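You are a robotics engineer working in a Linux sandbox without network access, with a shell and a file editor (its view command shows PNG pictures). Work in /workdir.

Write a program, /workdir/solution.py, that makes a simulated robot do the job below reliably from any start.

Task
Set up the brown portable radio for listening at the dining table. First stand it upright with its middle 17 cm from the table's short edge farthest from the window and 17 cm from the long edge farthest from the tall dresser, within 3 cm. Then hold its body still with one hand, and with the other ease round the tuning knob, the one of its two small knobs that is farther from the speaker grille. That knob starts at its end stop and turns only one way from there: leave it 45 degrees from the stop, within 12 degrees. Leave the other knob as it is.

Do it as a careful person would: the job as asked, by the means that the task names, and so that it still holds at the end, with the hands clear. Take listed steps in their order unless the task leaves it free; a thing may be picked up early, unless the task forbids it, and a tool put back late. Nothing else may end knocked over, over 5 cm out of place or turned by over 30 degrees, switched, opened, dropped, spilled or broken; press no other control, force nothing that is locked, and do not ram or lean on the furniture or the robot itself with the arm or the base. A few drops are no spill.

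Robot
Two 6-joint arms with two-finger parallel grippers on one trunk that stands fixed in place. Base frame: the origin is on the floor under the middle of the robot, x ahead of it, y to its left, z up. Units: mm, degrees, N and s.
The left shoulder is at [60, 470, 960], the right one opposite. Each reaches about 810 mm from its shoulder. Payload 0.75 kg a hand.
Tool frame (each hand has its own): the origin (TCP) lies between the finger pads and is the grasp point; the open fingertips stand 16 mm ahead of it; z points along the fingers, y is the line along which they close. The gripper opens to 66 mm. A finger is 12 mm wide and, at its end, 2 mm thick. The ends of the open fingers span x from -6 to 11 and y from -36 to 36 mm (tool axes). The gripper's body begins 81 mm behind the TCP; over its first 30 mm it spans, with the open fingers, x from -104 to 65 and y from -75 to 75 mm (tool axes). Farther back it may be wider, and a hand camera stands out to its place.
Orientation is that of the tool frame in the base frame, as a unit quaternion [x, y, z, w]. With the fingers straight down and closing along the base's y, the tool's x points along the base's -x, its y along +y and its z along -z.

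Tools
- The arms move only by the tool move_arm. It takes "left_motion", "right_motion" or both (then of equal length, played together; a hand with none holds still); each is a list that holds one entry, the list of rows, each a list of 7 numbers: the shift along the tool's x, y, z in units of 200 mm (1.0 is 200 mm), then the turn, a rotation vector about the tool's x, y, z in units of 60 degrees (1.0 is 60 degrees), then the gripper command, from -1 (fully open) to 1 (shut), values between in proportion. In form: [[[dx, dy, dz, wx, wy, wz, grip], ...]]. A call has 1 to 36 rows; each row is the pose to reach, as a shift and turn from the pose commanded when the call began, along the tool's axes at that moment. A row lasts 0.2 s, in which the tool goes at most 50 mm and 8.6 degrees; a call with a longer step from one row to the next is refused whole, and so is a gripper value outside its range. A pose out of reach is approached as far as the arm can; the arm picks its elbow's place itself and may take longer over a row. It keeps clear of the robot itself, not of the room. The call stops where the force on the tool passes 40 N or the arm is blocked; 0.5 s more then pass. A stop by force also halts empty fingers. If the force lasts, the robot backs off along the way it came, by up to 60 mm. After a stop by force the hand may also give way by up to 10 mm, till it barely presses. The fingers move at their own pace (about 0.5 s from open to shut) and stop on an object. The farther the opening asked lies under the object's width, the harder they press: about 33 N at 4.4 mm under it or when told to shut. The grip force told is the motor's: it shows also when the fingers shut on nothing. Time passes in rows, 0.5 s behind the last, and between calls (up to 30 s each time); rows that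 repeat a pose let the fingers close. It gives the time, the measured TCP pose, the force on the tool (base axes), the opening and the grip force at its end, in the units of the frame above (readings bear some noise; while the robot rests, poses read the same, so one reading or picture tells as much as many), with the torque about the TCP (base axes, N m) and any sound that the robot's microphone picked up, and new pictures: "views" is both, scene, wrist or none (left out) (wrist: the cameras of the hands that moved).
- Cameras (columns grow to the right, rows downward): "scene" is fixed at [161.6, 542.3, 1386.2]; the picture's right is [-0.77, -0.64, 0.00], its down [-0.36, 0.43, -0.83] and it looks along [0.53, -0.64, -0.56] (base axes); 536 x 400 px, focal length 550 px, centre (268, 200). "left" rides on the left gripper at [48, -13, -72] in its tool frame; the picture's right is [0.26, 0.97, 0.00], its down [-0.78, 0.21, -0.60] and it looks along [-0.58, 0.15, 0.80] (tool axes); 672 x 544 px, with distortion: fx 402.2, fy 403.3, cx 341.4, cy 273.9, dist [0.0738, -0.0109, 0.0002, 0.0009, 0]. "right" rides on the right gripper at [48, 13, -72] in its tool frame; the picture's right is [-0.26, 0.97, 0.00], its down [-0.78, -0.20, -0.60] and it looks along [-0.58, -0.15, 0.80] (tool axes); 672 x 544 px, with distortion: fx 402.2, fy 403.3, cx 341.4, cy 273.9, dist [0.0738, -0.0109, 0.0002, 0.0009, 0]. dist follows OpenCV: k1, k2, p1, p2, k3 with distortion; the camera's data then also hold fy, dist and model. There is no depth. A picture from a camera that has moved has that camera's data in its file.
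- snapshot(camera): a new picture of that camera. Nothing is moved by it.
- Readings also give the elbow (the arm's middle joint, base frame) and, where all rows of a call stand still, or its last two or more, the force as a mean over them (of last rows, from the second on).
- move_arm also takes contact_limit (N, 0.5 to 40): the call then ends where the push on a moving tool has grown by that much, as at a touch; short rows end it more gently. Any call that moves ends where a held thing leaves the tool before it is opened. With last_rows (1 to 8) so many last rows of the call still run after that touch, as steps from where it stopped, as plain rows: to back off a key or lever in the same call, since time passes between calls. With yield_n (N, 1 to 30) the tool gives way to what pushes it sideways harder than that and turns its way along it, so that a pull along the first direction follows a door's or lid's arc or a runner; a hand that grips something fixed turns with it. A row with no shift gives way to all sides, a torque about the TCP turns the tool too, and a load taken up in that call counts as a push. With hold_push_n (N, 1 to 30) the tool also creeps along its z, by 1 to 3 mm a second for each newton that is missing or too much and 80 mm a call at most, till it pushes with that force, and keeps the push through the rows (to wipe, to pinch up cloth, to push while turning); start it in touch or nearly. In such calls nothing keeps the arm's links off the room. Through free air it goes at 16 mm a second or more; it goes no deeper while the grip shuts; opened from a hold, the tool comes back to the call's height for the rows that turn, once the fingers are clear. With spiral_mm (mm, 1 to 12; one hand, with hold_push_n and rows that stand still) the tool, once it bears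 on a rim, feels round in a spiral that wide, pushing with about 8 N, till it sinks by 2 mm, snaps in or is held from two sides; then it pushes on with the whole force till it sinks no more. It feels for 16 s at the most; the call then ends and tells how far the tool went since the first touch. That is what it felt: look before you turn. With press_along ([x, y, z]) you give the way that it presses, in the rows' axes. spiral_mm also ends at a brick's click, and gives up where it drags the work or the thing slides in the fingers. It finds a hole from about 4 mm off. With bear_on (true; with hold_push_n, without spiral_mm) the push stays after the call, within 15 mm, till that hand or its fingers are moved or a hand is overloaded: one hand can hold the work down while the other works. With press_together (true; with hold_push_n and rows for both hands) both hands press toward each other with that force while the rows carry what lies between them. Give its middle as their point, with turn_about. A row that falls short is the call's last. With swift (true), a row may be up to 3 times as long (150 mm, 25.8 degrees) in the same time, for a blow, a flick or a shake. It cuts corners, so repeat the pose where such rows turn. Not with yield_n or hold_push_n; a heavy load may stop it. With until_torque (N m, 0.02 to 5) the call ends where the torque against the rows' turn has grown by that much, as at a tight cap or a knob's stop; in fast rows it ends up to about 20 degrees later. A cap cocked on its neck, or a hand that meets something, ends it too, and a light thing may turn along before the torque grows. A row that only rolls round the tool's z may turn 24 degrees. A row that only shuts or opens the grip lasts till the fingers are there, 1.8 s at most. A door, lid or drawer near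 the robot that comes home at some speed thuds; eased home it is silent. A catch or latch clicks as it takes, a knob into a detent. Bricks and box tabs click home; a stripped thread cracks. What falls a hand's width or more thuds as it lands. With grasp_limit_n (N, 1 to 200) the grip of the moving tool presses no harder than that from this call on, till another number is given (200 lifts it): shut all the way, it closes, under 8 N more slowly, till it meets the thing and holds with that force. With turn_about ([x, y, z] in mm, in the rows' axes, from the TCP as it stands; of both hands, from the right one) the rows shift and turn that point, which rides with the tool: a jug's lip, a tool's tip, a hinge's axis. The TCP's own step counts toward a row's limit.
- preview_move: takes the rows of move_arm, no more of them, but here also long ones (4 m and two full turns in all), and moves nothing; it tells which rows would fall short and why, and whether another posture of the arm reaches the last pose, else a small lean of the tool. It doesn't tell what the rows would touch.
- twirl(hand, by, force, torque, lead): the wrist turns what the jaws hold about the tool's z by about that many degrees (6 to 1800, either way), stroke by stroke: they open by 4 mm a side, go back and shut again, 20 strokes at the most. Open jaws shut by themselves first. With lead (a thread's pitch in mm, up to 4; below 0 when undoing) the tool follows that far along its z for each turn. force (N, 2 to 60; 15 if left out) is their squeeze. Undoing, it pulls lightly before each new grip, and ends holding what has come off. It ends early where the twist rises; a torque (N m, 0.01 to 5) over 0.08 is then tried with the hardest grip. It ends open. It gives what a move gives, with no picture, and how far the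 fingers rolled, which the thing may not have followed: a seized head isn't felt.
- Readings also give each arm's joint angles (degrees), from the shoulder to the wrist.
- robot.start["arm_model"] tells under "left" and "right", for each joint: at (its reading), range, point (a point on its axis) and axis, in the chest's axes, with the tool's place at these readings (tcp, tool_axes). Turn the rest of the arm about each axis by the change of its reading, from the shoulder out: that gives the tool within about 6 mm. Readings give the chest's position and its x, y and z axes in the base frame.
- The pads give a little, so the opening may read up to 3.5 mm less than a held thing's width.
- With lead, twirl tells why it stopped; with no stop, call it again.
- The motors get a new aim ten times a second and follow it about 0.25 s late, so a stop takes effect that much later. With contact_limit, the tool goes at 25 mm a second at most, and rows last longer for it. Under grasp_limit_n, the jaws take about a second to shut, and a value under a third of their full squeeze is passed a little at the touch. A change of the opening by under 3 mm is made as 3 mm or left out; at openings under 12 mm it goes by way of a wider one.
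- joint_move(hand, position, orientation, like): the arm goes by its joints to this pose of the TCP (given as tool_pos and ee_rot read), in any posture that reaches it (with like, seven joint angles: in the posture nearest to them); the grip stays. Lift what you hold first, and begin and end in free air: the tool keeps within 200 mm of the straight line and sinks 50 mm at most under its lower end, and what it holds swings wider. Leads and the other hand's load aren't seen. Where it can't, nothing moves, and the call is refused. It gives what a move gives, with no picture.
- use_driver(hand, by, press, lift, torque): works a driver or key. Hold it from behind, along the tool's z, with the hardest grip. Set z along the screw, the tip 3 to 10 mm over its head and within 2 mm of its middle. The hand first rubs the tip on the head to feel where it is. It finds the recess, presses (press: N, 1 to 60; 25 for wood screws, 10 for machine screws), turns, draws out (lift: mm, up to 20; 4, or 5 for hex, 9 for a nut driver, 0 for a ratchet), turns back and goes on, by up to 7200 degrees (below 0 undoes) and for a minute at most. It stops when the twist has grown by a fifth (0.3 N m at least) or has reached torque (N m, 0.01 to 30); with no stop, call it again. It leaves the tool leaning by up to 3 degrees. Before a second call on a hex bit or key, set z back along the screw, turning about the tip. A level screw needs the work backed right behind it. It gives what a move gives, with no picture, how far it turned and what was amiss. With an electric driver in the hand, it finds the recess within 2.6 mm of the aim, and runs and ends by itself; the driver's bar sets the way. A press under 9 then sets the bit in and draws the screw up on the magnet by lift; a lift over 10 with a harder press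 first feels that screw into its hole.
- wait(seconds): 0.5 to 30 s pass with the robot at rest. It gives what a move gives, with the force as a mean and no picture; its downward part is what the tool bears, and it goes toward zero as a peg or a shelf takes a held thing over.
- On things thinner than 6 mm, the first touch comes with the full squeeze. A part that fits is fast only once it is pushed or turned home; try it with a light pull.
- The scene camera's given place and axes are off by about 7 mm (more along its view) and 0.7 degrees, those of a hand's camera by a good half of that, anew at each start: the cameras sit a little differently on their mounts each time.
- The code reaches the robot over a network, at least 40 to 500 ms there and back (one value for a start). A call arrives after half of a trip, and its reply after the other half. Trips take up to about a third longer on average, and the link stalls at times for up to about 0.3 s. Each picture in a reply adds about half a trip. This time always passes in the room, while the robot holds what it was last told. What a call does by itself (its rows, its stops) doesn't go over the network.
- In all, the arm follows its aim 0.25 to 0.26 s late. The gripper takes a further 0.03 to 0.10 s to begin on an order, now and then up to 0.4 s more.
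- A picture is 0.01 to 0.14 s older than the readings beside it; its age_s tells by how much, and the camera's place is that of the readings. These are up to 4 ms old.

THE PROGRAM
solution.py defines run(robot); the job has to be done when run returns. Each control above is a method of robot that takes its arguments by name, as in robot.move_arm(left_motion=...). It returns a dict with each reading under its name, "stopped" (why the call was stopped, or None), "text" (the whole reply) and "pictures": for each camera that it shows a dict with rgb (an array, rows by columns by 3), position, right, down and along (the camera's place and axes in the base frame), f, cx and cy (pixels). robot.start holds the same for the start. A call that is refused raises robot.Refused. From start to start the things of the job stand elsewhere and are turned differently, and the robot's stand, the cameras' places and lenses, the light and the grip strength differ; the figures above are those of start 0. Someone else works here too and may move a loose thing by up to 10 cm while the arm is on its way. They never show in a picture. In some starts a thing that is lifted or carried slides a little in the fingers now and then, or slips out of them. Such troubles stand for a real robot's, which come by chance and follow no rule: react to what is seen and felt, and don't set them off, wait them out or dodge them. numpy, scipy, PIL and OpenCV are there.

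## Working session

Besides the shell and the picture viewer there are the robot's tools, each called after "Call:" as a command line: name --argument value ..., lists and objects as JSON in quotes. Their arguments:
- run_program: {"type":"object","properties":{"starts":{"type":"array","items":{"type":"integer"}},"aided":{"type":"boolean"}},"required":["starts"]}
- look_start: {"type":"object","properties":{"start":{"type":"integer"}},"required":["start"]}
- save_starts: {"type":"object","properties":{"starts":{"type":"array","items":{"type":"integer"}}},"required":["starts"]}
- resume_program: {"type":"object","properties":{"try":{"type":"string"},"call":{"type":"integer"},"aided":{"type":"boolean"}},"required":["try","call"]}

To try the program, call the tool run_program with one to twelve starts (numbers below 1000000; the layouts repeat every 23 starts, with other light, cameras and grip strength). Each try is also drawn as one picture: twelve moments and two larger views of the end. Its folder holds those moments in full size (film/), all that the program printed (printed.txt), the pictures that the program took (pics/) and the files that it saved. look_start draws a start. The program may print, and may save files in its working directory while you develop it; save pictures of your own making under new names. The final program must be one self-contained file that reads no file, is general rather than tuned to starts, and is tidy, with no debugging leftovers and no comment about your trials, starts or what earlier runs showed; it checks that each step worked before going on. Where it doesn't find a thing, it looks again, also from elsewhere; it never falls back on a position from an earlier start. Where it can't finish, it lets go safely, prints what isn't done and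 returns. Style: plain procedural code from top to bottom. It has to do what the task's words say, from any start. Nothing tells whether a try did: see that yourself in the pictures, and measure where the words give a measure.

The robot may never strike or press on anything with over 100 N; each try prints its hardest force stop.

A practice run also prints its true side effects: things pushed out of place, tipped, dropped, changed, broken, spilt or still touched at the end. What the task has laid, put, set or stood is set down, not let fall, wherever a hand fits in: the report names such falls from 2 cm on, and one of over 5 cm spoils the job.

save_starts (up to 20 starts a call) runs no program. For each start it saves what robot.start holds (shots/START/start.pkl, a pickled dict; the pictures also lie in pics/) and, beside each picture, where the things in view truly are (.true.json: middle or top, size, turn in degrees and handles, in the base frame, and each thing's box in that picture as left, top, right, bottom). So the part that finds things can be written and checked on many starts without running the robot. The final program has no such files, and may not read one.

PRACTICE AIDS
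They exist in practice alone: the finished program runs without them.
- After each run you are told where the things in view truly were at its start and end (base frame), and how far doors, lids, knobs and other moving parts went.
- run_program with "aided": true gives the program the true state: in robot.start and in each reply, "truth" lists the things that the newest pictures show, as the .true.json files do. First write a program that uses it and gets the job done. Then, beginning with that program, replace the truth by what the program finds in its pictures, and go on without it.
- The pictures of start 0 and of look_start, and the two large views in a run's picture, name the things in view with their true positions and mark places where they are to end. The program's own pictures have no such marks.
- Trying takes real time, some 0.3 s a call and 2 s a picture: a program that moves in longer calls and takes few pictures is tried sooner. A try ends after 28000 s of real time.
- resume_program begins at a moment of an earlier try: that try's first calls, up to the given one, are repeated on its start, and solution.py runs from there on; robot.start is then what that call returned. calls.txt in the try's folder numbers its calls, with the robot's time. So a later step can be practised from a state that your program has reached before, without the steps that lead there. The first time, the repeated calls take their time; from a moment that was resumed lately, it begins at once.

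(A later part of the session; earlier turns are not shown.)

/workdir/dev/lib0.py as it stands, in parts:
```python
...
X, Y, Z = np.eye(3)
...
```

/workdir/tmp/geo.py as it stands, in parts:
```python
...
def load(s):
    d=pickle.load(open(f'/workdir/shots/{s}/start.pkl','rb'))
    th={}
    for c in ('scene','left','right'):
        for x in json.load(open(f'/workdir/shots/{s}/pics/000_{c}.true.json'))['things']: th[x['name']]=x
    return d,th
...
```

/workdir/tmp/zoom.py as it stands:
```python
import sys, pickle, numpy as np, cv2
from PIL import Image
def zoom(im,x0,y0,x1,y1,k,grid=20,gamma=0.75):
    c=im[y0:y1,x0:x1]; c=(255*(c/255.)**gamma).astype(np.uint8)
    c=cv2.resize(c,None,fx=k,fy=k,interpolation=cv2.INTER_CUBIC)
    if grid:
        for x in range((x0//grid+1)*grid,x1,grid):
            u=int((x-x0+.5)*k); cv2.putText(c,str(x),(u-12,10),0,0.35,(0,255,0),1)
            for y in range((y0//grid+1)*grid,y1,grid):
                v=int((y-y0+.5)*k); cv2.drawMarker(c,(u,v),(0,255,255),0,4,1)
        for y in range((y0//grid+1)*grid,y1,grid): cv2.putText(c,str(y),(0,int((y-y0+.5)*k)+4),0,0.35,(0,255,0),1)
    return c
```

Call:
run_program --starts '[1,4,8,15,16,22]' --aided true

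```text
start 1: the program ran to its end; ended at 29 s after 17 calls; force stops 0; side effects: none; picture: runs/004_start1/film.png
truly, at the start (base frame, mm): radio middle [523.0, -64.0, 856.0], turned -90.0 degrees; dining table top [1061.0, 283.0, 760.0], turned -135.0 degrees; radio tuning knob middle [472.0, -163.0, 816.0], turned to 0.0 degrees (shut 0.0, open 270.0); radio volume knob middle [472.0, -116.0, 816.0], turned to 0.0 degrees (shut 0.0, open 270.0)
truly, at the end (base frame, mm): radio middle [523.0, -64.0, 856.0], turned -90.0 degrees; radio tuning knob middle [472.0, -163.0, 816.0], turned to 0.0 degrees (shut 0.0, open 270.0); radio volume knob middle [472.0, -116.0, 816.0], turned to 0.0 degrees (shut 0.0, open 270.0)
truly, parts that move: radio tuning knob turns from 0 (shut) to 270 (open) degrees: 0 at the start, 0 to 0 on the way, 0 at the end; radio volume knob turns from 0 (shut) to 270 (open) degrees: 0 at the start, 0 to 0 on the way, 0 at the end
up left t=1.2 err [  4.2  -1.6 -12.8] [-1.3  0.7 -0. ] F [-0.2, 1.9, -10.3] gap 66.0 0.0 q [59.1, 18.7, 0.0, 59.5, 0.0, 104.1, 59.0] None
up right t=1.2 err [ 2.9  2.7 -2.9] [0.3 0.2 0. ] F [10.5, 8.9, 3.9] gap 66.0 0.0 q [45.7, -6.8, 0.0, 90.7, 0.0, 97.1, 45.5] None
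survey left t=3.6 err [-3.5 -1.3  8.5] [ 0.  -1.8 -0.4] F [4.7, -12.0, 7.4] gap 66.0 0.0 q [67.4, -16.2, 0.0, 93.9, -0.5, 100.6, 16.8] None
survey right t=3.6 err [-2.3  0.8  0.4] [ 0.5 -0.5  0.2] F [5.6, 11.0, 6.0] gap 66.0 0.2 q [67.3, -15.5, 0.0, 94.9, -0.7, 100.5, 31.5] None
[[ 0.27386128  0.89442719  0.35355339]
 [ 0.79056942 -0.         -0.61237244]
 [-0.54772256  0.4472136  -0.70710678]]
pre0 left t=5.9 err [-6.6  6.4  0.8] [0.5 0.5 0.1] F [-11.1, 12.9, -4.5] gap 66.0 0.0 q [53.7, 12.2, 0.0, 82.4, -3.8, 61.5, -12.3] None
pre1 left t=7.9 err [ 2.1 -4.5  7.4] [-0.6 -0.8  0.5] F [2.0, -3.4, 7.3] gap 66.0 0.0 q [48.0, 14.4, 0.0, 90.2, 16.9, 31.1, -62.8] None
pre2 left t=9.1 err [-0.4  3.1 -7.4] [ 0.5  0.2 -0.3] F [-16.3, 14.4, -5.5] gap 66.0 0.1 q [43.9, 28.3, 0.0, 69.1, 17.7, 40.6, -64.1] None
pre3 left t=10.1 err [ 2.6  2.4 -1.3] [ 0.3  0.3 -0.2] F [-16.7, 17.8, -3.0] gap 66.0 0.2 q [45.0, 37.7, 0.0, 58.6, 15.9, 41.2, -62.0] None
back left t=11.5 err [  1.4  -9.2 -14.1] [ 0.8  0.6 -0.1] F [16.3, -17.1, 4.1] gap 66.0 0.1 q [44.0, 24.0, 0.0, 66.0, 15.1, 48.2, -61.0] None
k0 right t=13.2 err [-4.2 -1.9  8.3] [-0.8 -0.2  0.2] F [-0.3, 1.8, 6.8] gap 66.0 0.1 q [59.3, -11.3, 0.0, 124.6, -27.8, 47.0, 59.8] None
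k1 right t=14.8 err [ 3.   0.5 -2.7] [0.2 0.5 0.4] F [0.3, -2.6, 5.5] gap 66.0 0.0 q [60.3, 11.5, 0.0, 131.0, -95.2, 39.1, 132.0] None
k2 right t=16.4 err [-0.6 -3.3 -1.7] [-0.2 -0.3 -0.2] F [-3.4, -10.6, 4.4] gap 66.0 0.0 q [65.2, 33.0, 0.0, 111.3, -84.8, 61.6, 115.1] None
k3 right t=17.2 err [-2.5  0.3  0.5] [ 0.4 -0.2 -0.2] F [-5.9, -10.4, 5.9] gap 66.0 0.1 q [62.0, 36.0, 0.0, 108.4, -87.2, 60.1, 114.9] None
k4 right t=19.4 err [  2.7   2.8 -12.7] [ 2.4  0.8 -3.3] F [6.3, 8.4, -9.0] gap 66.0 0.1 q [56.7, 28.0, 0.0, 126.6, -117.8, 47.6, 175.1] None
k0 right t=21.5 err [-1.  -3.2 -1.3] [-0.  -0.1  0. ] F [2.2, 1.3, -9.8] gap 66.0 0.1 q [58.9, -10.1, 0.0, 125.4, -28.9, 45.9, 60.8] None
f right t=24.9 err [-2.3 -0.5 10.7] [-0.8 -1.4 -0. ] F [-14.0, -11.7, -7.6] gap 66.0 0.0 q [43.2, 20.3, 0.0, 67.9, 0.4, 90.3, 13.2] None
f left t=24.9 err [0.6 0.4 1.9] [ 0.6 -1.2  0.3] F [11.8, -9.0, 3.7] gap 66.0 0.0 q [36.6, 17.3, 0.0, 72.1, 0.5, 89.4, 6.4] None

start 4: the program ran to its end; ended at 31 s after 17 calls; force stops 0; side effects: none; picture: runs/004_start4/film.png
truly, at the start (base frame, mm): radio middle [531.0, 116.0, 856.0], turned -90.0 degrees; dining table top [1061.0, 283.0, 760.0], turned -135.0 degrees; radio tuning knob middle [480.0, 17.0, 816.0], turned to 0.0 degrees (shut 0.0, open 270.0); radio volume knob middle [480.0, 64.0, 816.0], turned to 0.0 degrees (shut 0.0, open 270.0)
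truly, at the end (base frame, mm): radio middle [531.0, 116.0, 856.0], turned -90.0 degrees; radio tuning knob middle [480.0, 17.0, 816.0], turned to 0.0 degrees (shut 0.0, open 270.0); radio volume knob middle [480.0, 64.0, 816.0], turned to 0.0 degrees (shut 0.0, open 270.0)
truly, parts that move: radio tuning knob turns from 0 (shut) to 270 (open) degrees: 0 at the start, 0 to 0 on the way, 0 at the end; radio volume knob turns from 0 (shut) to 270 (open) degrees: 0 at the start, 0 to 0 on the way, 0 at the end
up left t=1.4 err [ 2.4  0.5 -9.6] [-0.7  0.9 -0. ] F [1.6, -0.3, -6.7] gap 66.0 0.0 q [35.8, 1.9, 0.0, 82.0, 0.0, 97.9, 35.6] None
up right t=1.4 err [  2.8   1.5 -12.7] [ 1.4  0.7 -0.1] F [-0.3, -1.3, -9.4] gap 66.0 0.0 q [59.0, 16.8, 0.0, 62.3, -0.1, 103.2, 58.7] None
survey left t=4.0 err [-1.7 -3.3  5.2] [-0.2 -1.4 -0.3] F [6.0, -10.2, 6.5] gap 66.0 0.1 q [67.6, -15.3, 0.0, 93.8, -1.0, 100.6, 39.6] None
survey right t=4.0 err [-2.1  0.8  7.6] [ 0.1 -1.7  0.5] F [6.0, 11.8, 8.5] gap 66.0 0.0 q [67.0, -16.1, 0.0, 94.1, -0.4, 100.4, 12.5] None
[[ 0.27386128  0.89442719  0.35355339]
 [ 0.79056942 -0.         -0.61237244]
 [-0.54772256  0.4472136  -0.70710678]]
pre0 left t=6.2 err [-3.5  2.4  6.8] [ 0.1 -0.5 -0. ] F [-1.7, -0.8, 4.9] gap 66.0 0.1 q [31.8, -10.0, 0.0, 108.5, 7.0, 56.8, -37.7] None
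pre1 left t=8.2 err [ 0.1 -1.1  0.2] [ 0.1 -0.1  0.6] F [1.6, -0.2, 5.9] gap 66.0 0.0 q [24.5, -3.8, 0.0, 114.9, 42.4, 37.7, -102.5] None
pre2 left t=9.5 err [-1.3  3.1 -6.1] [ 0.3  0.1 -0.5] F [-12.8, 4.4, -3.4] gap 66.0 0.2 q [24.1, 9.6, 0.0, 97.5, 39.0, 41.2, -97.4] None
pre3 left t=10.5 err [-0.3  0.9 -1. ] [ 0.2  0.2 -0.1] F [-12.6, 6.8, 0.6] gap 66.0 0.1 q [27.2, 17.0, 0.0, 92.9, 39.1, 37.2, -96.7] None
back left t=12.0 err [  5.2  -4.4 -15.4] [ 1.3  0.4 -0.6] F [3.8, -2.9, -5.3] gap 66.0 0.0 q [22.2, 5.5, 0.0, 93.0, 34.4, 50.2, -91.7] None
k0 right t=14.3 err [-3.2 -5.2  3.5] [ 0.1  0.2 -0.1] F [-4.5, -16.6, -2.3] gap 66.0 0.0 q [70.2, 19.0, 0.0, 86.8, -28.2, 59.5, 66.3] None
k1 right t=15.9 err [0.8 3.2 1.3] [-0.4 -0.   0.5] F [-4.3, -14.4, 3.4] gap 66.0 0.0 q [70.8, 34.5, 0.0, 89.3, -70.5, 49.1, 107.6] None
k2 right t=17.7 err [ 1.8  1.1 -0. ] [ 0.1 -0.1  0. ] F [-7.4, -24.1, 4.2] gap 66.0 0.0 q [72.1, 60.1, 0.0, 53.6, -68.2, 74.3, 84.5] None
k3 right t=18.6 err [-3.6  0.3 -1.8] [0.3 0.2 0.1] F [-9.2, -25.2, 5.7] gap 66.0 0.1 q [69.8, 62.3, 0.0, 51.9, -68.9, 72.5, 84.2] None
k4 right t=20.8 err [  0.   -1.3 -17.3] [ 0.8  0.8 -1.5] F [5.6, 17.5, -9.4] gap 66.0 0.1 q [67.5, 46.1, 0.0, 87.0, -90.4, 48.1, 148.0] None
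k0 right t=22.8 err [ 1.5 -4.6 -3.3] [ 0.3 -0.5 -0.3] F [-0.1, -2.1, -8.9] gap 66.0 0.0 q [69.9, 19.7, 0.0, 87.2, -29.4, 58.3, 67.0] None
f right t=26.2 err [-3.3 -0.8 15.8] [-1.8 -1.6 -0.2] F [-14.8, -13.0, -8.5] gap 66.0 0.1 q [42.9, 19.8, 0.0, 67.7, 1.4, 90.6, 12.7] None
f left t=26.2 err [-1.   2.2 14.5] [-0.3 -1.9  0.2] F [-13.8, 10.0, -8.7] gap 66.0 0.0 q [37.0, 16.4, 0.0, 71.1, -0.5, 90.7, 6.7] None

start 8: the program ran to its end; ended at 35 s after 17 calls; force stops 0; side effects: none; picture: runs/004_start8/film.png
truly, at the start (base frame, mm): radio middle [523.0, 237.0, 856.0], turned -90.0 degrees; dining table top [1096.0, 318.0, 760.0], turned -135.0 degrees; radio tuning knob middle [472.0, 138.0, 816.0], turned to 0.0 degrees (shut 0.0, open 270.0); radio volume knob middle [472.0, 185.0, 816.0], turned to 0.0 degrees (shut 0.0, open 270.0)
truly, at the end (base frame, mm): radio middle [523.0, 237.0, 856.0], turned -90.0 degrees; radio tuning knob middle [472.0, 138.0, 816.0], turned to 0.0 degrees (shut 0.0, open 270.0); radio volume knob middle [472.0, 185.0, 816.0], turned to 0.0 degrees (shut 0.0, open 270.0)
truly, parts that move: radio tuning knob turns from 0 (shut) to 270 (open) degrees: 0 at the start, 0 to 0 on the way, 0 at the end; radio volume knob turns from 0 (shut) to 270 (open) degrees: 0 at the start, 0 to 0 on the way, 0 at the end
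up left t=1.3 err [ 4.7 -1.  -4.6] [-0.2  0.6 -0. ] F [12.6, -3.0, 3.7] gap 65.9 0.1 q [18.3, -4.5, 0.0, 88.5, 0.1, 97.1, 18.1] None
up right t=1.3 err [  2.4   2.6 -13.5] [ 1.3  0.5 -0.1] F [-0.3, -3.6, -9.9] gap 65.9 0.1 q [68.7, 27.5, 0.0, 45.6, 0.1, 109.3, 68.7] None
survey left t=4.2 err [-6.4  1.8  1.6] [-0.3 -1.1 -0.1] F [-1.5, 8.2, -8.3] gap 65.9 0.2 q [68.2, -16.3, 0.0, 95.4, -1.1, 100.6, 58.7] None
survey right t=4.2 err [-3.  -0.1  8.3] [ 0.  -1.7  0.3] F [3.8, 11.0, 8.1] gap 65.9 0.1 q [66.9, -16.3, 0.0, 94.1, -0.1, 100.5, 2.8] None
[[ 0.27386128  0.89442719  0.35355339]
 [ 0.79056942 -0.         -0.61237244]
 [-0.54772256  0.4472136  -0.70710678]]
pre0 left t=7.5 err [-1.1 -2.4  4.9] [-0.3 -0.5 -0. ] F [-0.8, -0.9, 6.5] gap 65.9 0.0 q [10.1, -19.1, 0.0, 117.6, 16.3, 61.1, -62.1] None
pre1 left t=9.8 err [ 1.3 -0.2  0.1] [0.1 0.2 0.2] F [0.6, -0.5, 6.1] gap 65.9 0.1 q [2.3, -10.3, 0.0, 121.8, 48.7, 52.3, -122.5] None
pre2 left t=11.2 err [-2.5  1.6 -5.3] [ 0.5 -0.4 -0.6] F [-12.3, 3.2, -2.3] gap 65.9 0.0 q [6.6, 2.4, 0.0, 106.9, 47.2, 51.4, -116.5] None
pre3 left t=12.4 err [-1.4  1.8 -0. ] [ 0.5  0.1 -0.1] F [-12.0, 2.3, 0.5] gap 65.9 0.1 q [11.1, 8.4, 0.0, 105.0, 48.5, 45.4, -117.0] None
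back left t=14.2 err [  4.8  -3.6 -15.1] [ 1.  -0.  -0.9] F [1.7, -1.4, -8.5] gap 65.9 0.1 q [3.6, -1.2, 0.0, 101.5, 42.9, 60.2, -110.7] None
k0 right t=17.1 err [-1.3 -2.7  1.8] [ 0.1  0.3 -0.4] F [-7.6, -31.3, -7.4] gap 65.9 0.0 q [75.1, 46.9, 0.0, 39.3, -26.0, 79.2, 61.4] None
k1 right t=19.0 err [-1.3 -2.6 -0.3] [ 0.6  0.4 -0. ] F [-7.8, -28.5, 1.7] gap 65.9 0.0 q [75.6, 57.9, 0.0, 44.3, -56.2, 63.8, 85.9] None
k2 right t=20.2 err [-24.9 -25.   30. ] [-15.6   3.6  11. ] F [-7.0, -30.8, 2.5] gap 65.9 0.0 q [75.6, 69.6, 0.0, 23.8, -55.9, 72.0, 76.4] None
k3 right t=21.2 err [-51.1 -19.7  43. ] [-15.5   3.6  10.8] F [0.8, 2.0, 3.4] gap 65.9 0.1 q [75.6, 70.0, 0.0, 23.1, -55.9, 72.3, 76.0] None
k4 right t=23.3 err [ -1.7  -1.7 -15.7] [ 1.1  0.1 -1.3] F [5.3, 22.0, -5.3] gap 65.9 0.1 q [73.1, 69.3, 0.0, 38.4, -69.5, 58.3, 118.1] None
k0 right t=25.7 err [ 0.9 -2.1 -8.7] [ 0.5 -0.1 -0.5] F [-0.9, -5.8, -8.3] gap 65.9 0.2 q [75.0, 47.2, 0.0, 40.9, -26.7, 77.6, 62.1] None
f right t=29.5 err [ 0.5 -0.2  1.7] [-1.6  0.1 -0. ] F [11.1, 10.8, 0.8] gap 65.9 0.0 q [42.5, 21.7, 0.0, 67.5, 1.6, 90.6, 12.5] None
f left t=29.5 err [ 0.1  1.9 11.4] [-1.4 -1.8  0. ] F [-13.5, 11.6, -8.1] gap 65.9 0.0 q [37.4, 16.8, 0.0, 71.1, -1.6, 90.6, 7.2] None

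start 15: the program ran to its end; ended at 33 s after 17 calls; force stops 0; side effects: none; picture: runs/004_start15/film.png
truly, at the start (base frame, mm): radio middle [567.0, 22.0, 856.0], turned -90.0 degrees; radio tuning knob middle [516.0, -77.0, 816.0], turned to 0.0 degrees (shut 0.0, open 270.0); radio volume knob middle [516.0, -30.0, 816.0], turned to 0.0 degrees (shut 0.0, open 270.0)
truly, at the end (base frame, mm): radio middle [567.0, 22.0, 856.0], turned -90.0 degrees; radio tuning knob middle [516.0, -77.0, 816.0], turned to 0.0 degrees (shut 0.0, open 270.0); radio volume knob middle [516.0, -30.0, 816.0], turned to 0.0 degrees (shut 0.0, open 270.0)
truly, parts that move: radio tuning knob turns from 0 (shut) to 270 (open) degrees: 0 at the start, 0 to 0 on the way, 0 at the end; radio volume knob turns from 0 (shut) to 270 (open) degrees: 0 at the start, 0 to 0 on the way, 0 at the end
up left t=1.6 err [ 3.   0.2 -9.2] [1.  0.9 0. ] F [1.8, -0.6, -9.0] gap 66.1 0.1 q [-43.2, -5.3, 0.0, 90.4, -0.1, 98.5, -43.1] None
up right t=1.6 err [ 1.9  0.5 -9.2] [1.1 0.9 0. ] F [0.6, -0.9, -9.5] gap 66.1 0.2 q [46.4, -1.9, 0.0, 86.5, -0.1, 97.6, 46.4] None
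survey left t=5.1 err [-5.   1.3 -7.3] [-2.8  0.6  0. ] F [-3.6, 12.0, -8.4] gap 66.1 0.1 q [68.7, -14.9, 0.0, 95.9, -2.2, 101.0, 29.7] None
survey right t=5.1 err [-1.1  2.6  5.3] [ 0.2 -1.5  0.3] F [6.0, 12.3, 7.3] gap 66.1 0.0 q [67.3, -15.6, 0.0, 94.1, -0.8, 100.3, 23.9] None
[[ 0.27386128  0.89442719  0.35355339]
 [ 0.79056942 -0.         -0.61237244]
 [-0.54772256  0.4472136  -0.70710678]]
pre0 left t=7.6 err [-1.6 -0.9  0.5] [ 0.5  0.5 -0.4] F [-12.0, 9.3, -4.0] gap 66.1 0.1 q [41.2, 7.3, 0.0, 89.1, 2.0, 59.4, -26.1] None
pre1 left t=9.7 err [ 1.9 -4.5  6.6] [-0.6 -0.7  0.9] F [2.5, -2.1, 8.1] gap 66.1 0.0 q [34.9, 10.1, 0.0, 96.4, 32.2, 34.8, -85.6] None
pre2 left t=11.0 err [-2.4  2.  -7.5] [ 0.4 -0.1 -0.4] F [-17.3, 10.6, -4.3] gap 66.1 0.1 q [32.9, 24.1, 0.0, 76.0, 29.0, 42.4, -81.1] None
pre3 left t=12.1 err [ 1.5  2.7 -0.2] [ 0.3  0.5 -0.2] F [-16.7, 13.7, -2.1] gap 66.1 0.0 q [34.6, 32.5, 0.0, 67.6, 26.7, 41.5, -78.5] None
back left t=13.6 err [  6.1  -6.  -16.9] [ 0.9  0.4 -0.2] F [18.9, -12.6, 2.4] gap 66.1 0.1 q [31.6, 20.3, 0.0, 72.3, 26.0, 50.1, -77.7] None
k0 right t=15.8 err [-5.8 -5.   3.1] [-0.2  0.4 -0. ] F [-6.5, -9.9, 0.2] gap 66.1 0.0 q [60.2, 6.1, 0.0, 105.2, -27.0, 50.0, 59.2] None
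k1 right t=17.5 err [3.8 3.  3.9] [-0.4 -0.1  0.6] F [-1.6, -4.2, 4.9] gap 66.1 0.0 q [61.0, 23.8, 0.0, 108.4, -83.4, 39.5, 117.1] None
k2 right t=19.2 err [ 1.4 -1.9 -2.8] [ 0.2 -0.2 -0.3] F [-6.8, -16.8, 5.6] gap 66.1 0.1 q [64.6, 45.9, 0.0, 83.7, -77.6, 63.7, 98.5] None
k3 right t=20.1 err [-2.9 -0.6  0.5] [ 0.3  0.1 -0. ] F [-8.0, -16.4, 6.3] gap 66.1 0.1 q [62.1, 48.2, 0.0, 81.2, -78.5, 61.9, 97.9] None
k4 right t=22.5 err [  1.3   1.4 -15.9] [ 1.   0.6 -1.2] F [7.2, 14.3, -10.9] gap 66.1 0.2 q [57.9, 38.0, 0.0, 104.9, -107.8, 43.5, 163.0] None
k0 right t=24.8 err [-0.6 -5.7 -3.3] [ 0.1  0.1 -0.1] F [1.1, -0.2, -9.4] gap 66.1 0.1 q [59.7, 7.0, 0.0, 105.5, -27.8, 48.9, 59.6] None
f right t=28.3 err [-2.6  0.4 15.9] [-1.  -1.7 -0.3] F [-15.4, -14.4, -10.1] gap 66.1 0.1 q [43.3, 20.1, 0.0, 67.2, 0.5, 90.9, 13.1] None
f left t=28.3 err [-5.4  2.5 13.6] [ 0.2 -1.6  0. ] F [-14.3, 9.8, -8.1] gap 66.1 0.1 q [37.0, 15.8, 0.0, 72.1, 0.0, 90.5, 7.0] None

start 16: the program ran to its end; ended at 30 s after 17 calls; force stops 0; side effects: none; picture: runs/004_start16/film.png
truly, at the start (base frame, mm): radio middle [636.0, 170.0, 856.0], turned -90.0 degrees; dining table top [1096.0, 318.0, 760.0], turned -135.0 degrees; radio tuning knob middle [585.0, 72.0, 816.0], turned to 0.0 degrees (shut 0.0, open 270.0); radio volume knob middle [585.0, 118.0, 816.0], turned to 0.0 degrees (shut 0.0, open 270.0)
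truly, at the end (base frame, mm): radio middle [636.0, 170.0, 856.0], turned -90.0 degrees; radio tuning knob middle [585.0, 72.0, 816.0], turned to 0.0 degrees (shut 0.0, open 270.0); radio volume knob middle [585.0, 118.0, 816.0], turned to 0.0 degrees (shut 0.0, open 270.0)
truly, parts that move: radio tuning knob turns from 0 (shut) to 270 (open) degrees: 0 at the start, 0 to 0 on the way, 0 at the end; radio volume knob turns from 0 (shut) to 270 (open) degrees: 0 at the start, 0 to 0 on the way, 0 at the end
up left t=1.2 err [ 1.  -1.1 -7.5] [-0.7  0.7 -0. ] F [1.5, 0.2, -6.6] gap 66.0 0.1 q [45.4, -8.5, 0.0, 93.4, 0.2, 96.8, 45.4] None
up right t=1.2 err [  4.5   1.2 -13. ] [1.5 0.5 0.1] F [-0.8, -1.3, -7.1] gap 66.0 0.1 q [68.3, 25.8, 0.0, 48.3, 0.0, 108.3, 68.2] None
survey left t=3.6 err [-0.6  0.1  0.1] [-0.7 -0.5 -0.1] F [2.3, -1.5, -7.3] gap 66.0 0.1 q [67.0, -15.2, 0.0, 94.7, -0.8, 100.8, 48.7] None
survey right t=3.6 err [-3.3  1.   6.9] [-0.4 -1.7 -0. ] F [3.6, 11.0, 6.5] gap 66.0 0.1 q [67.0, -16.3, 0.0, 94.4, 0.0, 100.2, 15.1] None
[[ 0.27386128  0.89442719  0.35355339]
 [ 0.79056942 -0.         -0.61237244]
 [-0.54772256  0.4472136  -0.70710678]]
pre0 left t=6.3 err [-5.2 -1.8  6.1] [ 0.6 -1.  -0.5] F [-12.8, 3.3, -3.5] gap 66.0 0.1 q [16.7, 3.9, 0.0, 92.8, 14.3, 61.6, -54.3] None
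pre1 left t=8.3 err [ 2.4 -0.3  2.2] [-0.1 -0.2  0.3] F [-7.7, 0.4, 2.5] gap 66.0 0.0 q [11.0, 11.4, 0.0, 95.1, 44.6, 49.8, -111.2] None
pre2 left t=9.6 err [ 0.8  3.3 -3.2] [-0.3 -0.3 -0.3] F [-16.8, 4.0, -4.4] gap 66.0 0.1 q [12.8, 25.3, 0.0, 73.7, 40.1, 53.9, -102.5] None
pre3 left t=10.6 err [0.1 2.  0.2] [ 0.8  0.1 -0.1] F [-19.0, 5.9, -2.2] gap 66.0 0.1 q [16.0, 32.4, 0.0, 67.6, 38.6, 52.3, -100.1] None
back left t=12.0 err [  4.9  -6.1 -18.2] [ 1.1  0.4 -0.6] F [17.4, -4.2, 0.8] gap 66.0 0.1 q [11.4, 22.5, 0.0, 69.2, 36.7, 61.9, -97.6] None
k0 right t=15.0 err [-4.9 -2.1  4.7] [-0.4  0.4 -0.1] F [-11.5, -22.5, -5.0] gap 66.0 0.1 q [61.7, 39.4, 0.0, 52.5, -22.5, 68.2, 51.2] None
k1 right t=16.6 err [ 2.7 -2.1 -2.1] [0.4 0.7 0.3] F [-11.7, -20.4, 2.8] gap 66.0 0.0 q [62.1, 52.1, 0.0, 55.7, -57.9, 49.6, 83.2] None
k2 right t=17.9 err [-15.  -18.7  21. ] [-11.    2.4   7.7] F [-12.4, -28.4, 4.2] gap 66.0 0.1 q [63.5, 69.8, 0.0, 26.3, -57.9, 64.5, 69.5] None
k3 right t=18.7 err [-41.1 -13.6  34.5] [-10.7   2.4   7.7] F [-11.8, -27.1, 2.6] gap 66.0 0.1 q [63.5, 70.1, 0.0, 25.5, -57.9, 64.9, 69.1] None
k4 right t=20.6 err [ -4.7  -2.1 -25.2] [ 1.1  1.1 -1.6] F [12.7, 25.3, -9.1] gap 66.0 0.1 q [60.2, 64.2, 0.0, 50.1, -75.0, 44.4, 120.5] None
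k0 right t=22.6 err [ 1.5 -3.1 -2.2] [ 0.4 -0.4  0. ] F [0.3, -1.2, -7.8] gap 66.0 0.1 q [61.4, 40.3, 0.0, 52.4, -23.6, 67.6, 51.8] None
f right t=26.0 err [0.7 0.2 5.9] [-1.2 -0.9 -0.3] F [13.4, 13.8, 2.9] gap 66.0 0.1 q [42.8, 21.1, 0.0, 67.5, 1.0, 90.3, 12.5] None
f left t=26.0 err [-3.2  2.  14.3] [-0.8 -1.9 -0.3] F [-13.4, 11.1, -6.9] gap 66.0 0.0 q [37.3, 16.1, 0.0, 71.6, -1.0, 90.6, 7.5] None

start 22: the program ran to its end; ended at 35 s after 17 calls; force stops 0; side effects: none; picture: runs/004_start22/film.png
truly, at the start (base frame, mm): radio middle [568.0, 91.0, 856.0], turned -90.0 degrees; dining table top [1061.0, 283.0, 760.0], turned -135.0 degrees; radio tuning knob middle [517.0, -8.0, 816.0], turned to 0.0 degrees (shut 0.0, open 270.0); radio volume knob middle [517.0, 39.0, 816.0], turned to 0.0 degrees (shut 0.0, open 270.0)
truly, at the end (base frame, mm): radio middle [568.0, 91.0, 856.0], turned -90.0 degrees; dining table top [1061.0, 283.0, 760.0], turned -135.0 degrees; radio tuning knob middle [517.0, -8.0, 816.0], turned to 0.0 degrees (shut 0.0, open 270.0); radio volume knob middle [517.0, 39.0, 816.0], turned to 0.0 degrees (shut 0.0, open 270.0)
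truly, parts that move: radio tuning knob turns from 0 (shut) to 270 (open) degrees: 0 at the start, 0 to 0 on the way, 0 at the end; radio volume knob turns from 0 (shut) to 270 (open) degrees: 0 at the start, 0 to 0 on the way, 0 at the end
up left t=1.5 err [  3.4  -0.6 -11.6] [-1.3  0.7  0. ] F [0.4, 0.2, -8.7] gap 66.0 0.1 q [57.8, 8.2, 0.0, 74.3, -0.2, 99.8, 57.7] None
up right t=1.5 err [  1.8   1.7 -12.6] [ 1.3  0.6 -0.1] F [0.5, -1.3, -8.9] gap 66.0 0.0 q [59.0, 15.2, 0.0, 64.7, -0.1, 102.4, 58.8] None
survey left t=4.0 err [-1.4 -2.1  7.8] [ 0.6 -1.5 -0.4] F [5.5, -11.6, 7.1] gap 66.0 0.1 q [67.0, -15.8, 0.0, 93.8, -0.4, 100.5, 37.4] None
survey right t=4.0 err [-0.2  0.2  7.8] [-0.1 -1.7  0.7] F [5.2, 11.0, 7.2] gap 66.0 0.1 q [66.6, -16.1, 0.0, 94.0, -0.4, 100.4, 17.2] None
[[ 0.27386128  0.89442719  0.35355339]
 [ 0.79056942 -0.         -0.61237244]
 [-0.54772256  0.4472136  -0.70710678]]
pre0 left t=6.7 err [-7.4  3.9  1.2] [0.5 0.1 0.1] F [-12.2, 6.3, -4.2] gap 66.0 0.2 q [32.3, -1.9, 0.0, 100.5, 6.8, 57.5, -37.4] None
pre1 left t=8.9 err [ 3.5 -3.3  5.1] [-0.4 -0.5  0.4] F [0.3, -1.1, 5.2] gap 66.0 0.0 q [25.6, 4.3, 0.0, 104.3, 40.4, 38.5, -98.9] None
pre2 left t=10.3 err [-2.3  1.3 -5.7] [ 0.4 -0.1 -0.4] F [-15.4, 6.7, -4.8] gap 66.0 0.1 q [25.3, 17.7, 0.0, 85.8, 36.2, 43.6, -93.1] None
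pre3 left t=11.6 err [ 0.7  2.9 -1. ] [ 0.4  0.3 -0.3] F [-15.4, 8.1, -1.7] gap 66.0 0.0 q [27.6, 25.2, 0.0, 79.8, 35.0, 41.0, -91.3] None
back left t=13.4 err [  5.8  -6.4 -13.2] [ 0.7  0.3 -0.4] F [14.3, -7.2, 0.7] gap 66.0 0.1 q [23.7, 13.7, 0.0, 81.5, 32.3, 51.4, -88.1] None
k0 right t=15.9 err [-6.8 -6.   3. ] [-0.1  0.7 -0.4] F [-5.8, -14.1, -1.8] gap 66.0 0.1 q [64.7, 17.0, 0.0, 89.8, -26.7, 56.1, 60.9] None
k1 right t=18.0 err [2.1 3.3 1.2] [-0.1 -0.2  0.2] F [-5.0, -11.6, 3.4] gap 66.0 0.1 q [65.3, 33.2, 0.0, 91.8, -73.4, 44.6, 107.0] None
k2 right t=19.8 err [ 1.4  0.  -0.7] [-0.4  0.   0.1] F [-7.6, -21.4, 5.3] gap 66.0 0.1 q [67.6, 57.0, 0.0, 59.8, -70.6, 69.0, 86.2] None
k3 right t=20.9 err [-2.7  1.8  0. ] [ 0.3 -0.  -0.1] F [-9.8, -21.4, 5.4] gap 66.0 0.0 q [65.4, 60.3, 0.0, 55.8, -71.2, 68.0, 84.5] None
k4 right t=23.4 err [ -0.2  -0.3 -19. ] [ 1.3  0.6 -1.4] F [7.4, 15.9, -9.4] gap 66.0 0.0 q [62.4, 45.7, 0.0, 88.5, -94.8, 45.0, 149.6] None
k0 right t=26.1 err [ 0.2 -6.1 -1.3] [ 0.  -0.4 -0. ] F [-1.1, -1.8, -8.4] gap 66.0 0.1 q [64.2, 17.6, 0.0, 90.1, -28.0, 54.8, 62.0] None
f right t=29.7 err [-2.1  0.  15.5] [-1.3 -1.8 -0.4] F [-15.1, -13.5, -8.7] gap 66.0 0.0 q [43.0, 20.0, 0.0, 67.4, 0.9, 90.6, 12.6] None
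f left t=29.7 err [-3.3  4.  11.4] [-0.3 -1.7  0.3] F [-14.4, 11.3, -8.5] gap 66.0 0.1 q [37.0, 15.9, 0.0, 72.4, -0.6, 90.1, 6.6] None
```

```bash
cd /workdir/tmp; python3 - <<'E'
from zoom import *
log=pickle.load(open('../runs/004_start4/log.pkl','rb'))
L=[e for e in log if e['tag'] in('f','gap44','gap22','gap0')]
print([(e['r']['right_finger_gap'],e['r']['left_finger_gap']) for e in L])
ims=[zoom(e['pictures']['right']['rgb'],0,100,672,544,1,grid=40,gamma=.5) for e in L]
Image.fromarray(np.vstack([np.hstack(ims[:2]),np.hstack(ims[2:])])).save('a.png')
E
```

```text
[(66.0, 66.0), (43.9, 43.9), (22.0, 22.0), (0.0, 0.0)]
```

View /workdir/tmp/a.png

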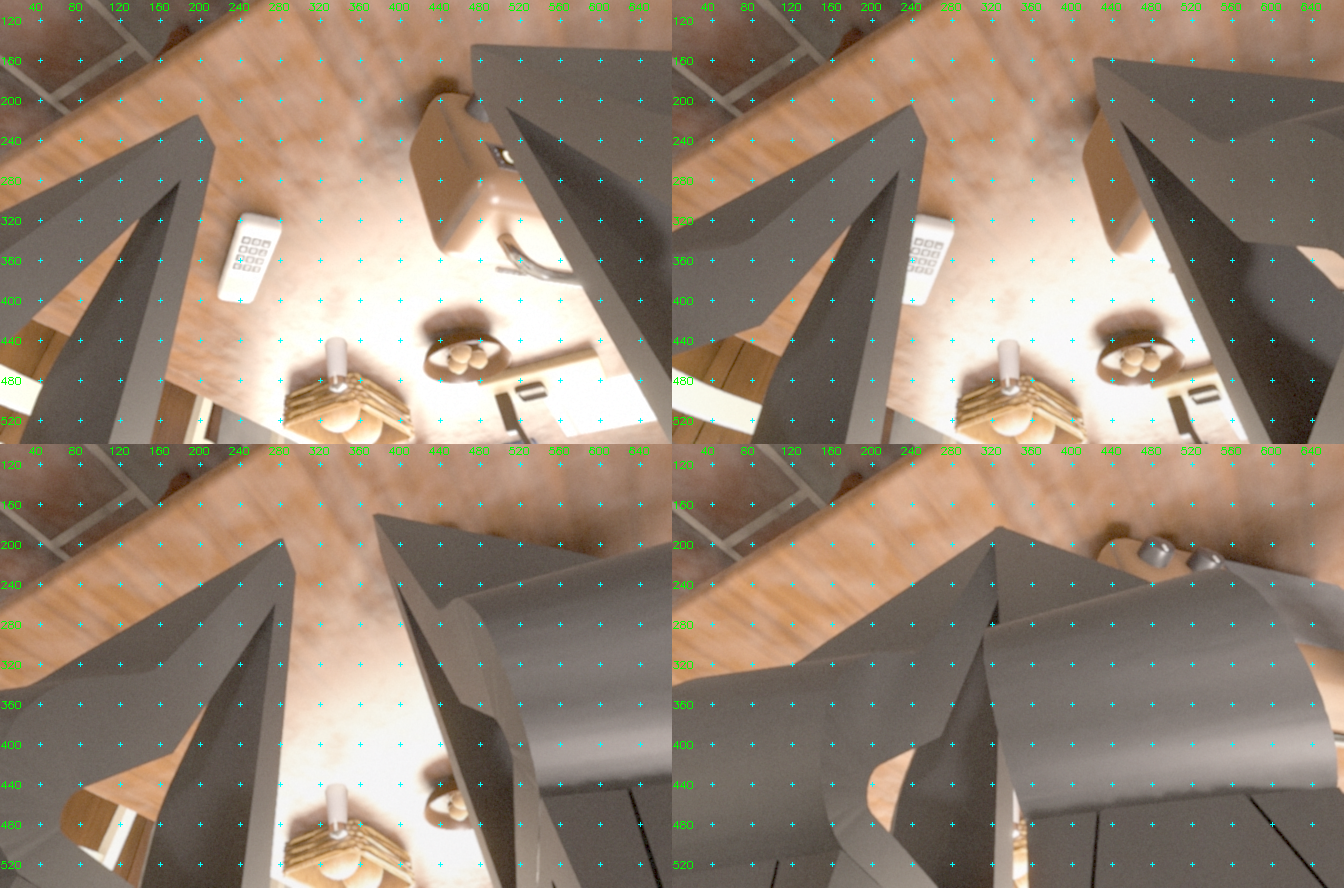

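```bash
cd /workdir/tmp; cat > fitf.py <<'E'
import pickle, numpy as np, cv2, glob
from scipy.spatial.transform import Rotation as Rot
from scipy.optimize import least_squares
from PIL import Image
def und(p):
    K=np.array([[p['f'],0,p['cx']],[0,p['fy'],p['cy']],[0,0,1]]); return cv2.undistort(p['rgb'],K,np.array(p['dist'])),K
def mount(p,r,h):
    Rt=Rot.from_quat(r[h+'_ee_rot']).as_matrix(); R=np.array([p['right'],p['down'],p['along']]).T
    return Rt.T@R, Rt.T@(np.array(p['position'])-r[h+'_tool_pos'])
def segs(m,g):
    P=[];Q=[];O=[]
    for s in (1,-1):
        a,b,zt,t,xc,yc,xd,yd=m[:8] if s>0 else m[8:]
        A=np.array([a,s*g/2,zt]);B=np.array([b,s*g/2,zt]);A2=np.array([a,s*(g/2+t),zt]);C=np.array([xc,s*(g/2+yc),-14]);D=np.array([xd,s*(g/2+yd),-34])
        for p,q,n,o in ((A2,C,14,(1,s,0)),(A,B,8,(0,-s,1)),(B,D,16,(-1,-s,0))):
            k=np.linspace(.1,.9,n)[:,None] if n==8 else np.linspace(.03,1,n)[:,None]
            P.append(p+k*(q-p));Q.append(np.tile((q-p)/np.linalg.norm(q-p),(n,1)));O.append(np.tile(o,(n,1)))
    return np.vstack(P),np.vstack(Q),np.vstack(O)
def pr(v,x,P):
    R=v['R']@Rot.from_rotvec(x[:3]/57.3).as_matrix(); q=(P-v['e']-x[3:])@R; q=q@v['K'].T; return q[:,:2]/q[:,2:]
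def meas(v,x,m,rng):
    P,D,O=segs(m,v['g']); uv=pr(v,x,P); t=pr(v,x,P+.1*D)-uv; t/=np.linalg.norm(t,axis=1)[:,None]; n=np.c_[-t[:,1],t[:,0]]; n*=np.sign(((pr(v,x,P+.1*O)-uv)*n).sum(1))[:,None]
    s=np.arange(-rng-1,rng+1.01,.5); q=uv[:,None]+s[None,:,None]*n[:,None]
    prof=cv2.remap(v['F'],q[...,0].astype('f'),q[...,1].astype('f'),cv2.INTER_LINEAR,borderMode=cv2.BORDER_REPLICATE)
    g=prof[:,4:]-prof[:,:-4]; s=s[2:-2]; i=np.clip(np.argmax(g*np.exp(-.3*(s/rng)**2),1),1,len(s)-2); ar=np.arange(len(i))
    a,b,c=g[ar,i-1],g[ar,i],g[ar,i+1]; off=s[i]+.5*np.clip(.5*(a-c)/np.minimum(a-2*b+c,-1e-6),-1,1)
    ok=(b>0.1)&(uv[:,0]>5)&(uv[:,0]<667)&(uv[:,1]<539)
    return ok,uv+off[:,None]*n,n
G=[]
def view(r,p,h):
    im,K=und(p); R,e=mount(p,r,h); f=cv2.GaussianBlur(im.astype('f'),(0,0),.8)
    return dict(im=im,K=K,R=R,e=e,g=r[h+'_finger_gap'],F=np.log(f[...,0]+15)+2*(f[...,0]-f[...,2])/(f.sum(2)+30),h=h)
for d in sorted(glob.glob('../runs/004_*')):
    log=pickle.load(open(d+'/log.pkl','rb'))
    for h in ('left','right'):
        G.append([view(e['r'],e['pictures'][h],h) for e in log if e['tag'] in ('f','gap44','gap22','survey')])
for s in range(0,40):
    if s in (1,4,8,15,16,22): continue
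    r=pickle.load(open(f'../shots/{s}/start.pkl','rb'))
    for h in ('left','right'): G.append([view(r,r['pictures'][h],h)])
print(G[0][0]['R'].round(4),G[0][0]['e'].round(2),G[1][0]['R'].round(4),G[1][0]['e'].round(2))
m=np.array([9,-2.5,16,1.5,17,13,-17,0]*2,float); X=np.zeros((len(G),6))
def fitx(j,rng):
    ms=[meas(v,X[j],m,rng) for v in G[j]]; Ps=[segs(m,v['g'])[0] for v in G[j]]
    f=lambda x: np.concatenate([((pr(v,x,P)-tg)*n).sum(1)[ok]/(rng/4) for v,P,(ok,tg,n) in zip(G[j],Ps,ms)]+[x[:3]/.25,x[3:]/3])
    r=least_squares(f,X[j],loss='cauchy',max_nfev=5); X[j]=r.x; return ms
for it,rng in enumerate((40,40,30,20,14,10,8,6,4,4,3,3,3,3)):
    MS=[fitx(j,rng) for j in range(len(G))]
    def f(y):
        return np.concatenate([((pr(v,X[j]+np.r_[0,0,0,y[16:]],segs(y[:16],v['g'])[0])-tg)*n).sum(1)[ok]/(rng/4) for j in range(len(G)) for v,(ok,tg,n) in zip(G[j],MS[j])]+[(y[:16]-m)/3,y[16:]*10])
    y=least_squares(f,np.r_[m,0,0,0],loss='cauchy',max_nfev=3).x; m=y[:16]
    mu=X[:,3:].mean(0); X[:,3]-=mu[0]; X[:,5]-=mu[2]
    for o in (0,8): m[[o,o+1,o+4,o+6]]-=mu[0]; m[o+2]-=mu[2]
print(m.round(1).reshape(2,8)); print(X[:12].round(1)); print(X[0::2].mean(0).round(2),X[1::2].mean(0).round(2),X.std(0).round(2))
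ims=[]
for j,k in ((0,1),(1,1),(2,2),(5,3),(20,0),(41,0)):
    v=G[j][k]; im=v['im'].copy()
    for u,w in pr(v,X[j],segs(m,v['g'])[0]): cv2.circle(im,(int(round(u)),int(round(w))),1,(0,255,0),-1)
    ims.append(im[100:])
Image.fromarray(np.vstack([np.hstack(ims[i:i+2]) for i in (0,2,4)])).save('a.png')
E
time python3 fitf.py
```

```text
[[ 2.559e-01 -7.761e-01 -5.764e-01]
 [ 9.667e-01  2.055e-01  1.525e-01]
 [ 1.000e-04 -5.963e-01  8.027e-01]] [ 49.03 -12.02 -72.96] [[-2.572e-01 -7.760e-01 -5.758e-01]
 [ 9.663e-01 -2.064e-01 -1.533e-01]
 [ 2.000e-04 -5.959e-01  8.030e-01]] [ 47.35  13.84 -72.09]
[[  8.2  -1.5  14.8   2.4  13.9  15.1 -19.6   5.1]
 [  9.2  -0.7  13.3   1.3  14.6  13.6 -18.6   5.1]]
[[ 0.1  0.5 -0.1 -1.6 -3.   3.4]
 [-0.2 -0.3  0.   0.8  2.8 -5.1]
 [ 0.3 -0.  -0.1 -2.3 -0.2 -0.7]
 [-0.  -0.5  0.1 -1.6 -2.5  2.5]
 [ 0.   0.4 -0.  -2.8  5.1  2.2]
 [-0.1 -0.5 -0.1  5.6  3.4 -8.6]
 [ 0.3  0.8  0.9  0.7  1.6  7.9]
 [-0.6 -0.   0.2  2.8 -4.2 -2.1]
 [-0.2  1.3  1.3 -4.4  0.5 10.1]
 [ 0.  -0.1  0.  -1.   0.  -3.1]
 [ 0.1  0.1 -0.3 -1.2  2.6 -2.6]
 [-0.5 -0.3 -0.1  4.  -3.6 -3.6]]
[-0.06  0.05  0.28 -0.92  0.66  0.44] [-0.06 -0.56  0.14  0.92 -0.12 -0.44] [0.25 0.85 0.53 3.24 3.35 5.34]
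real	0m19.762s
user	0m21.871s
sys	0m0.851s
```

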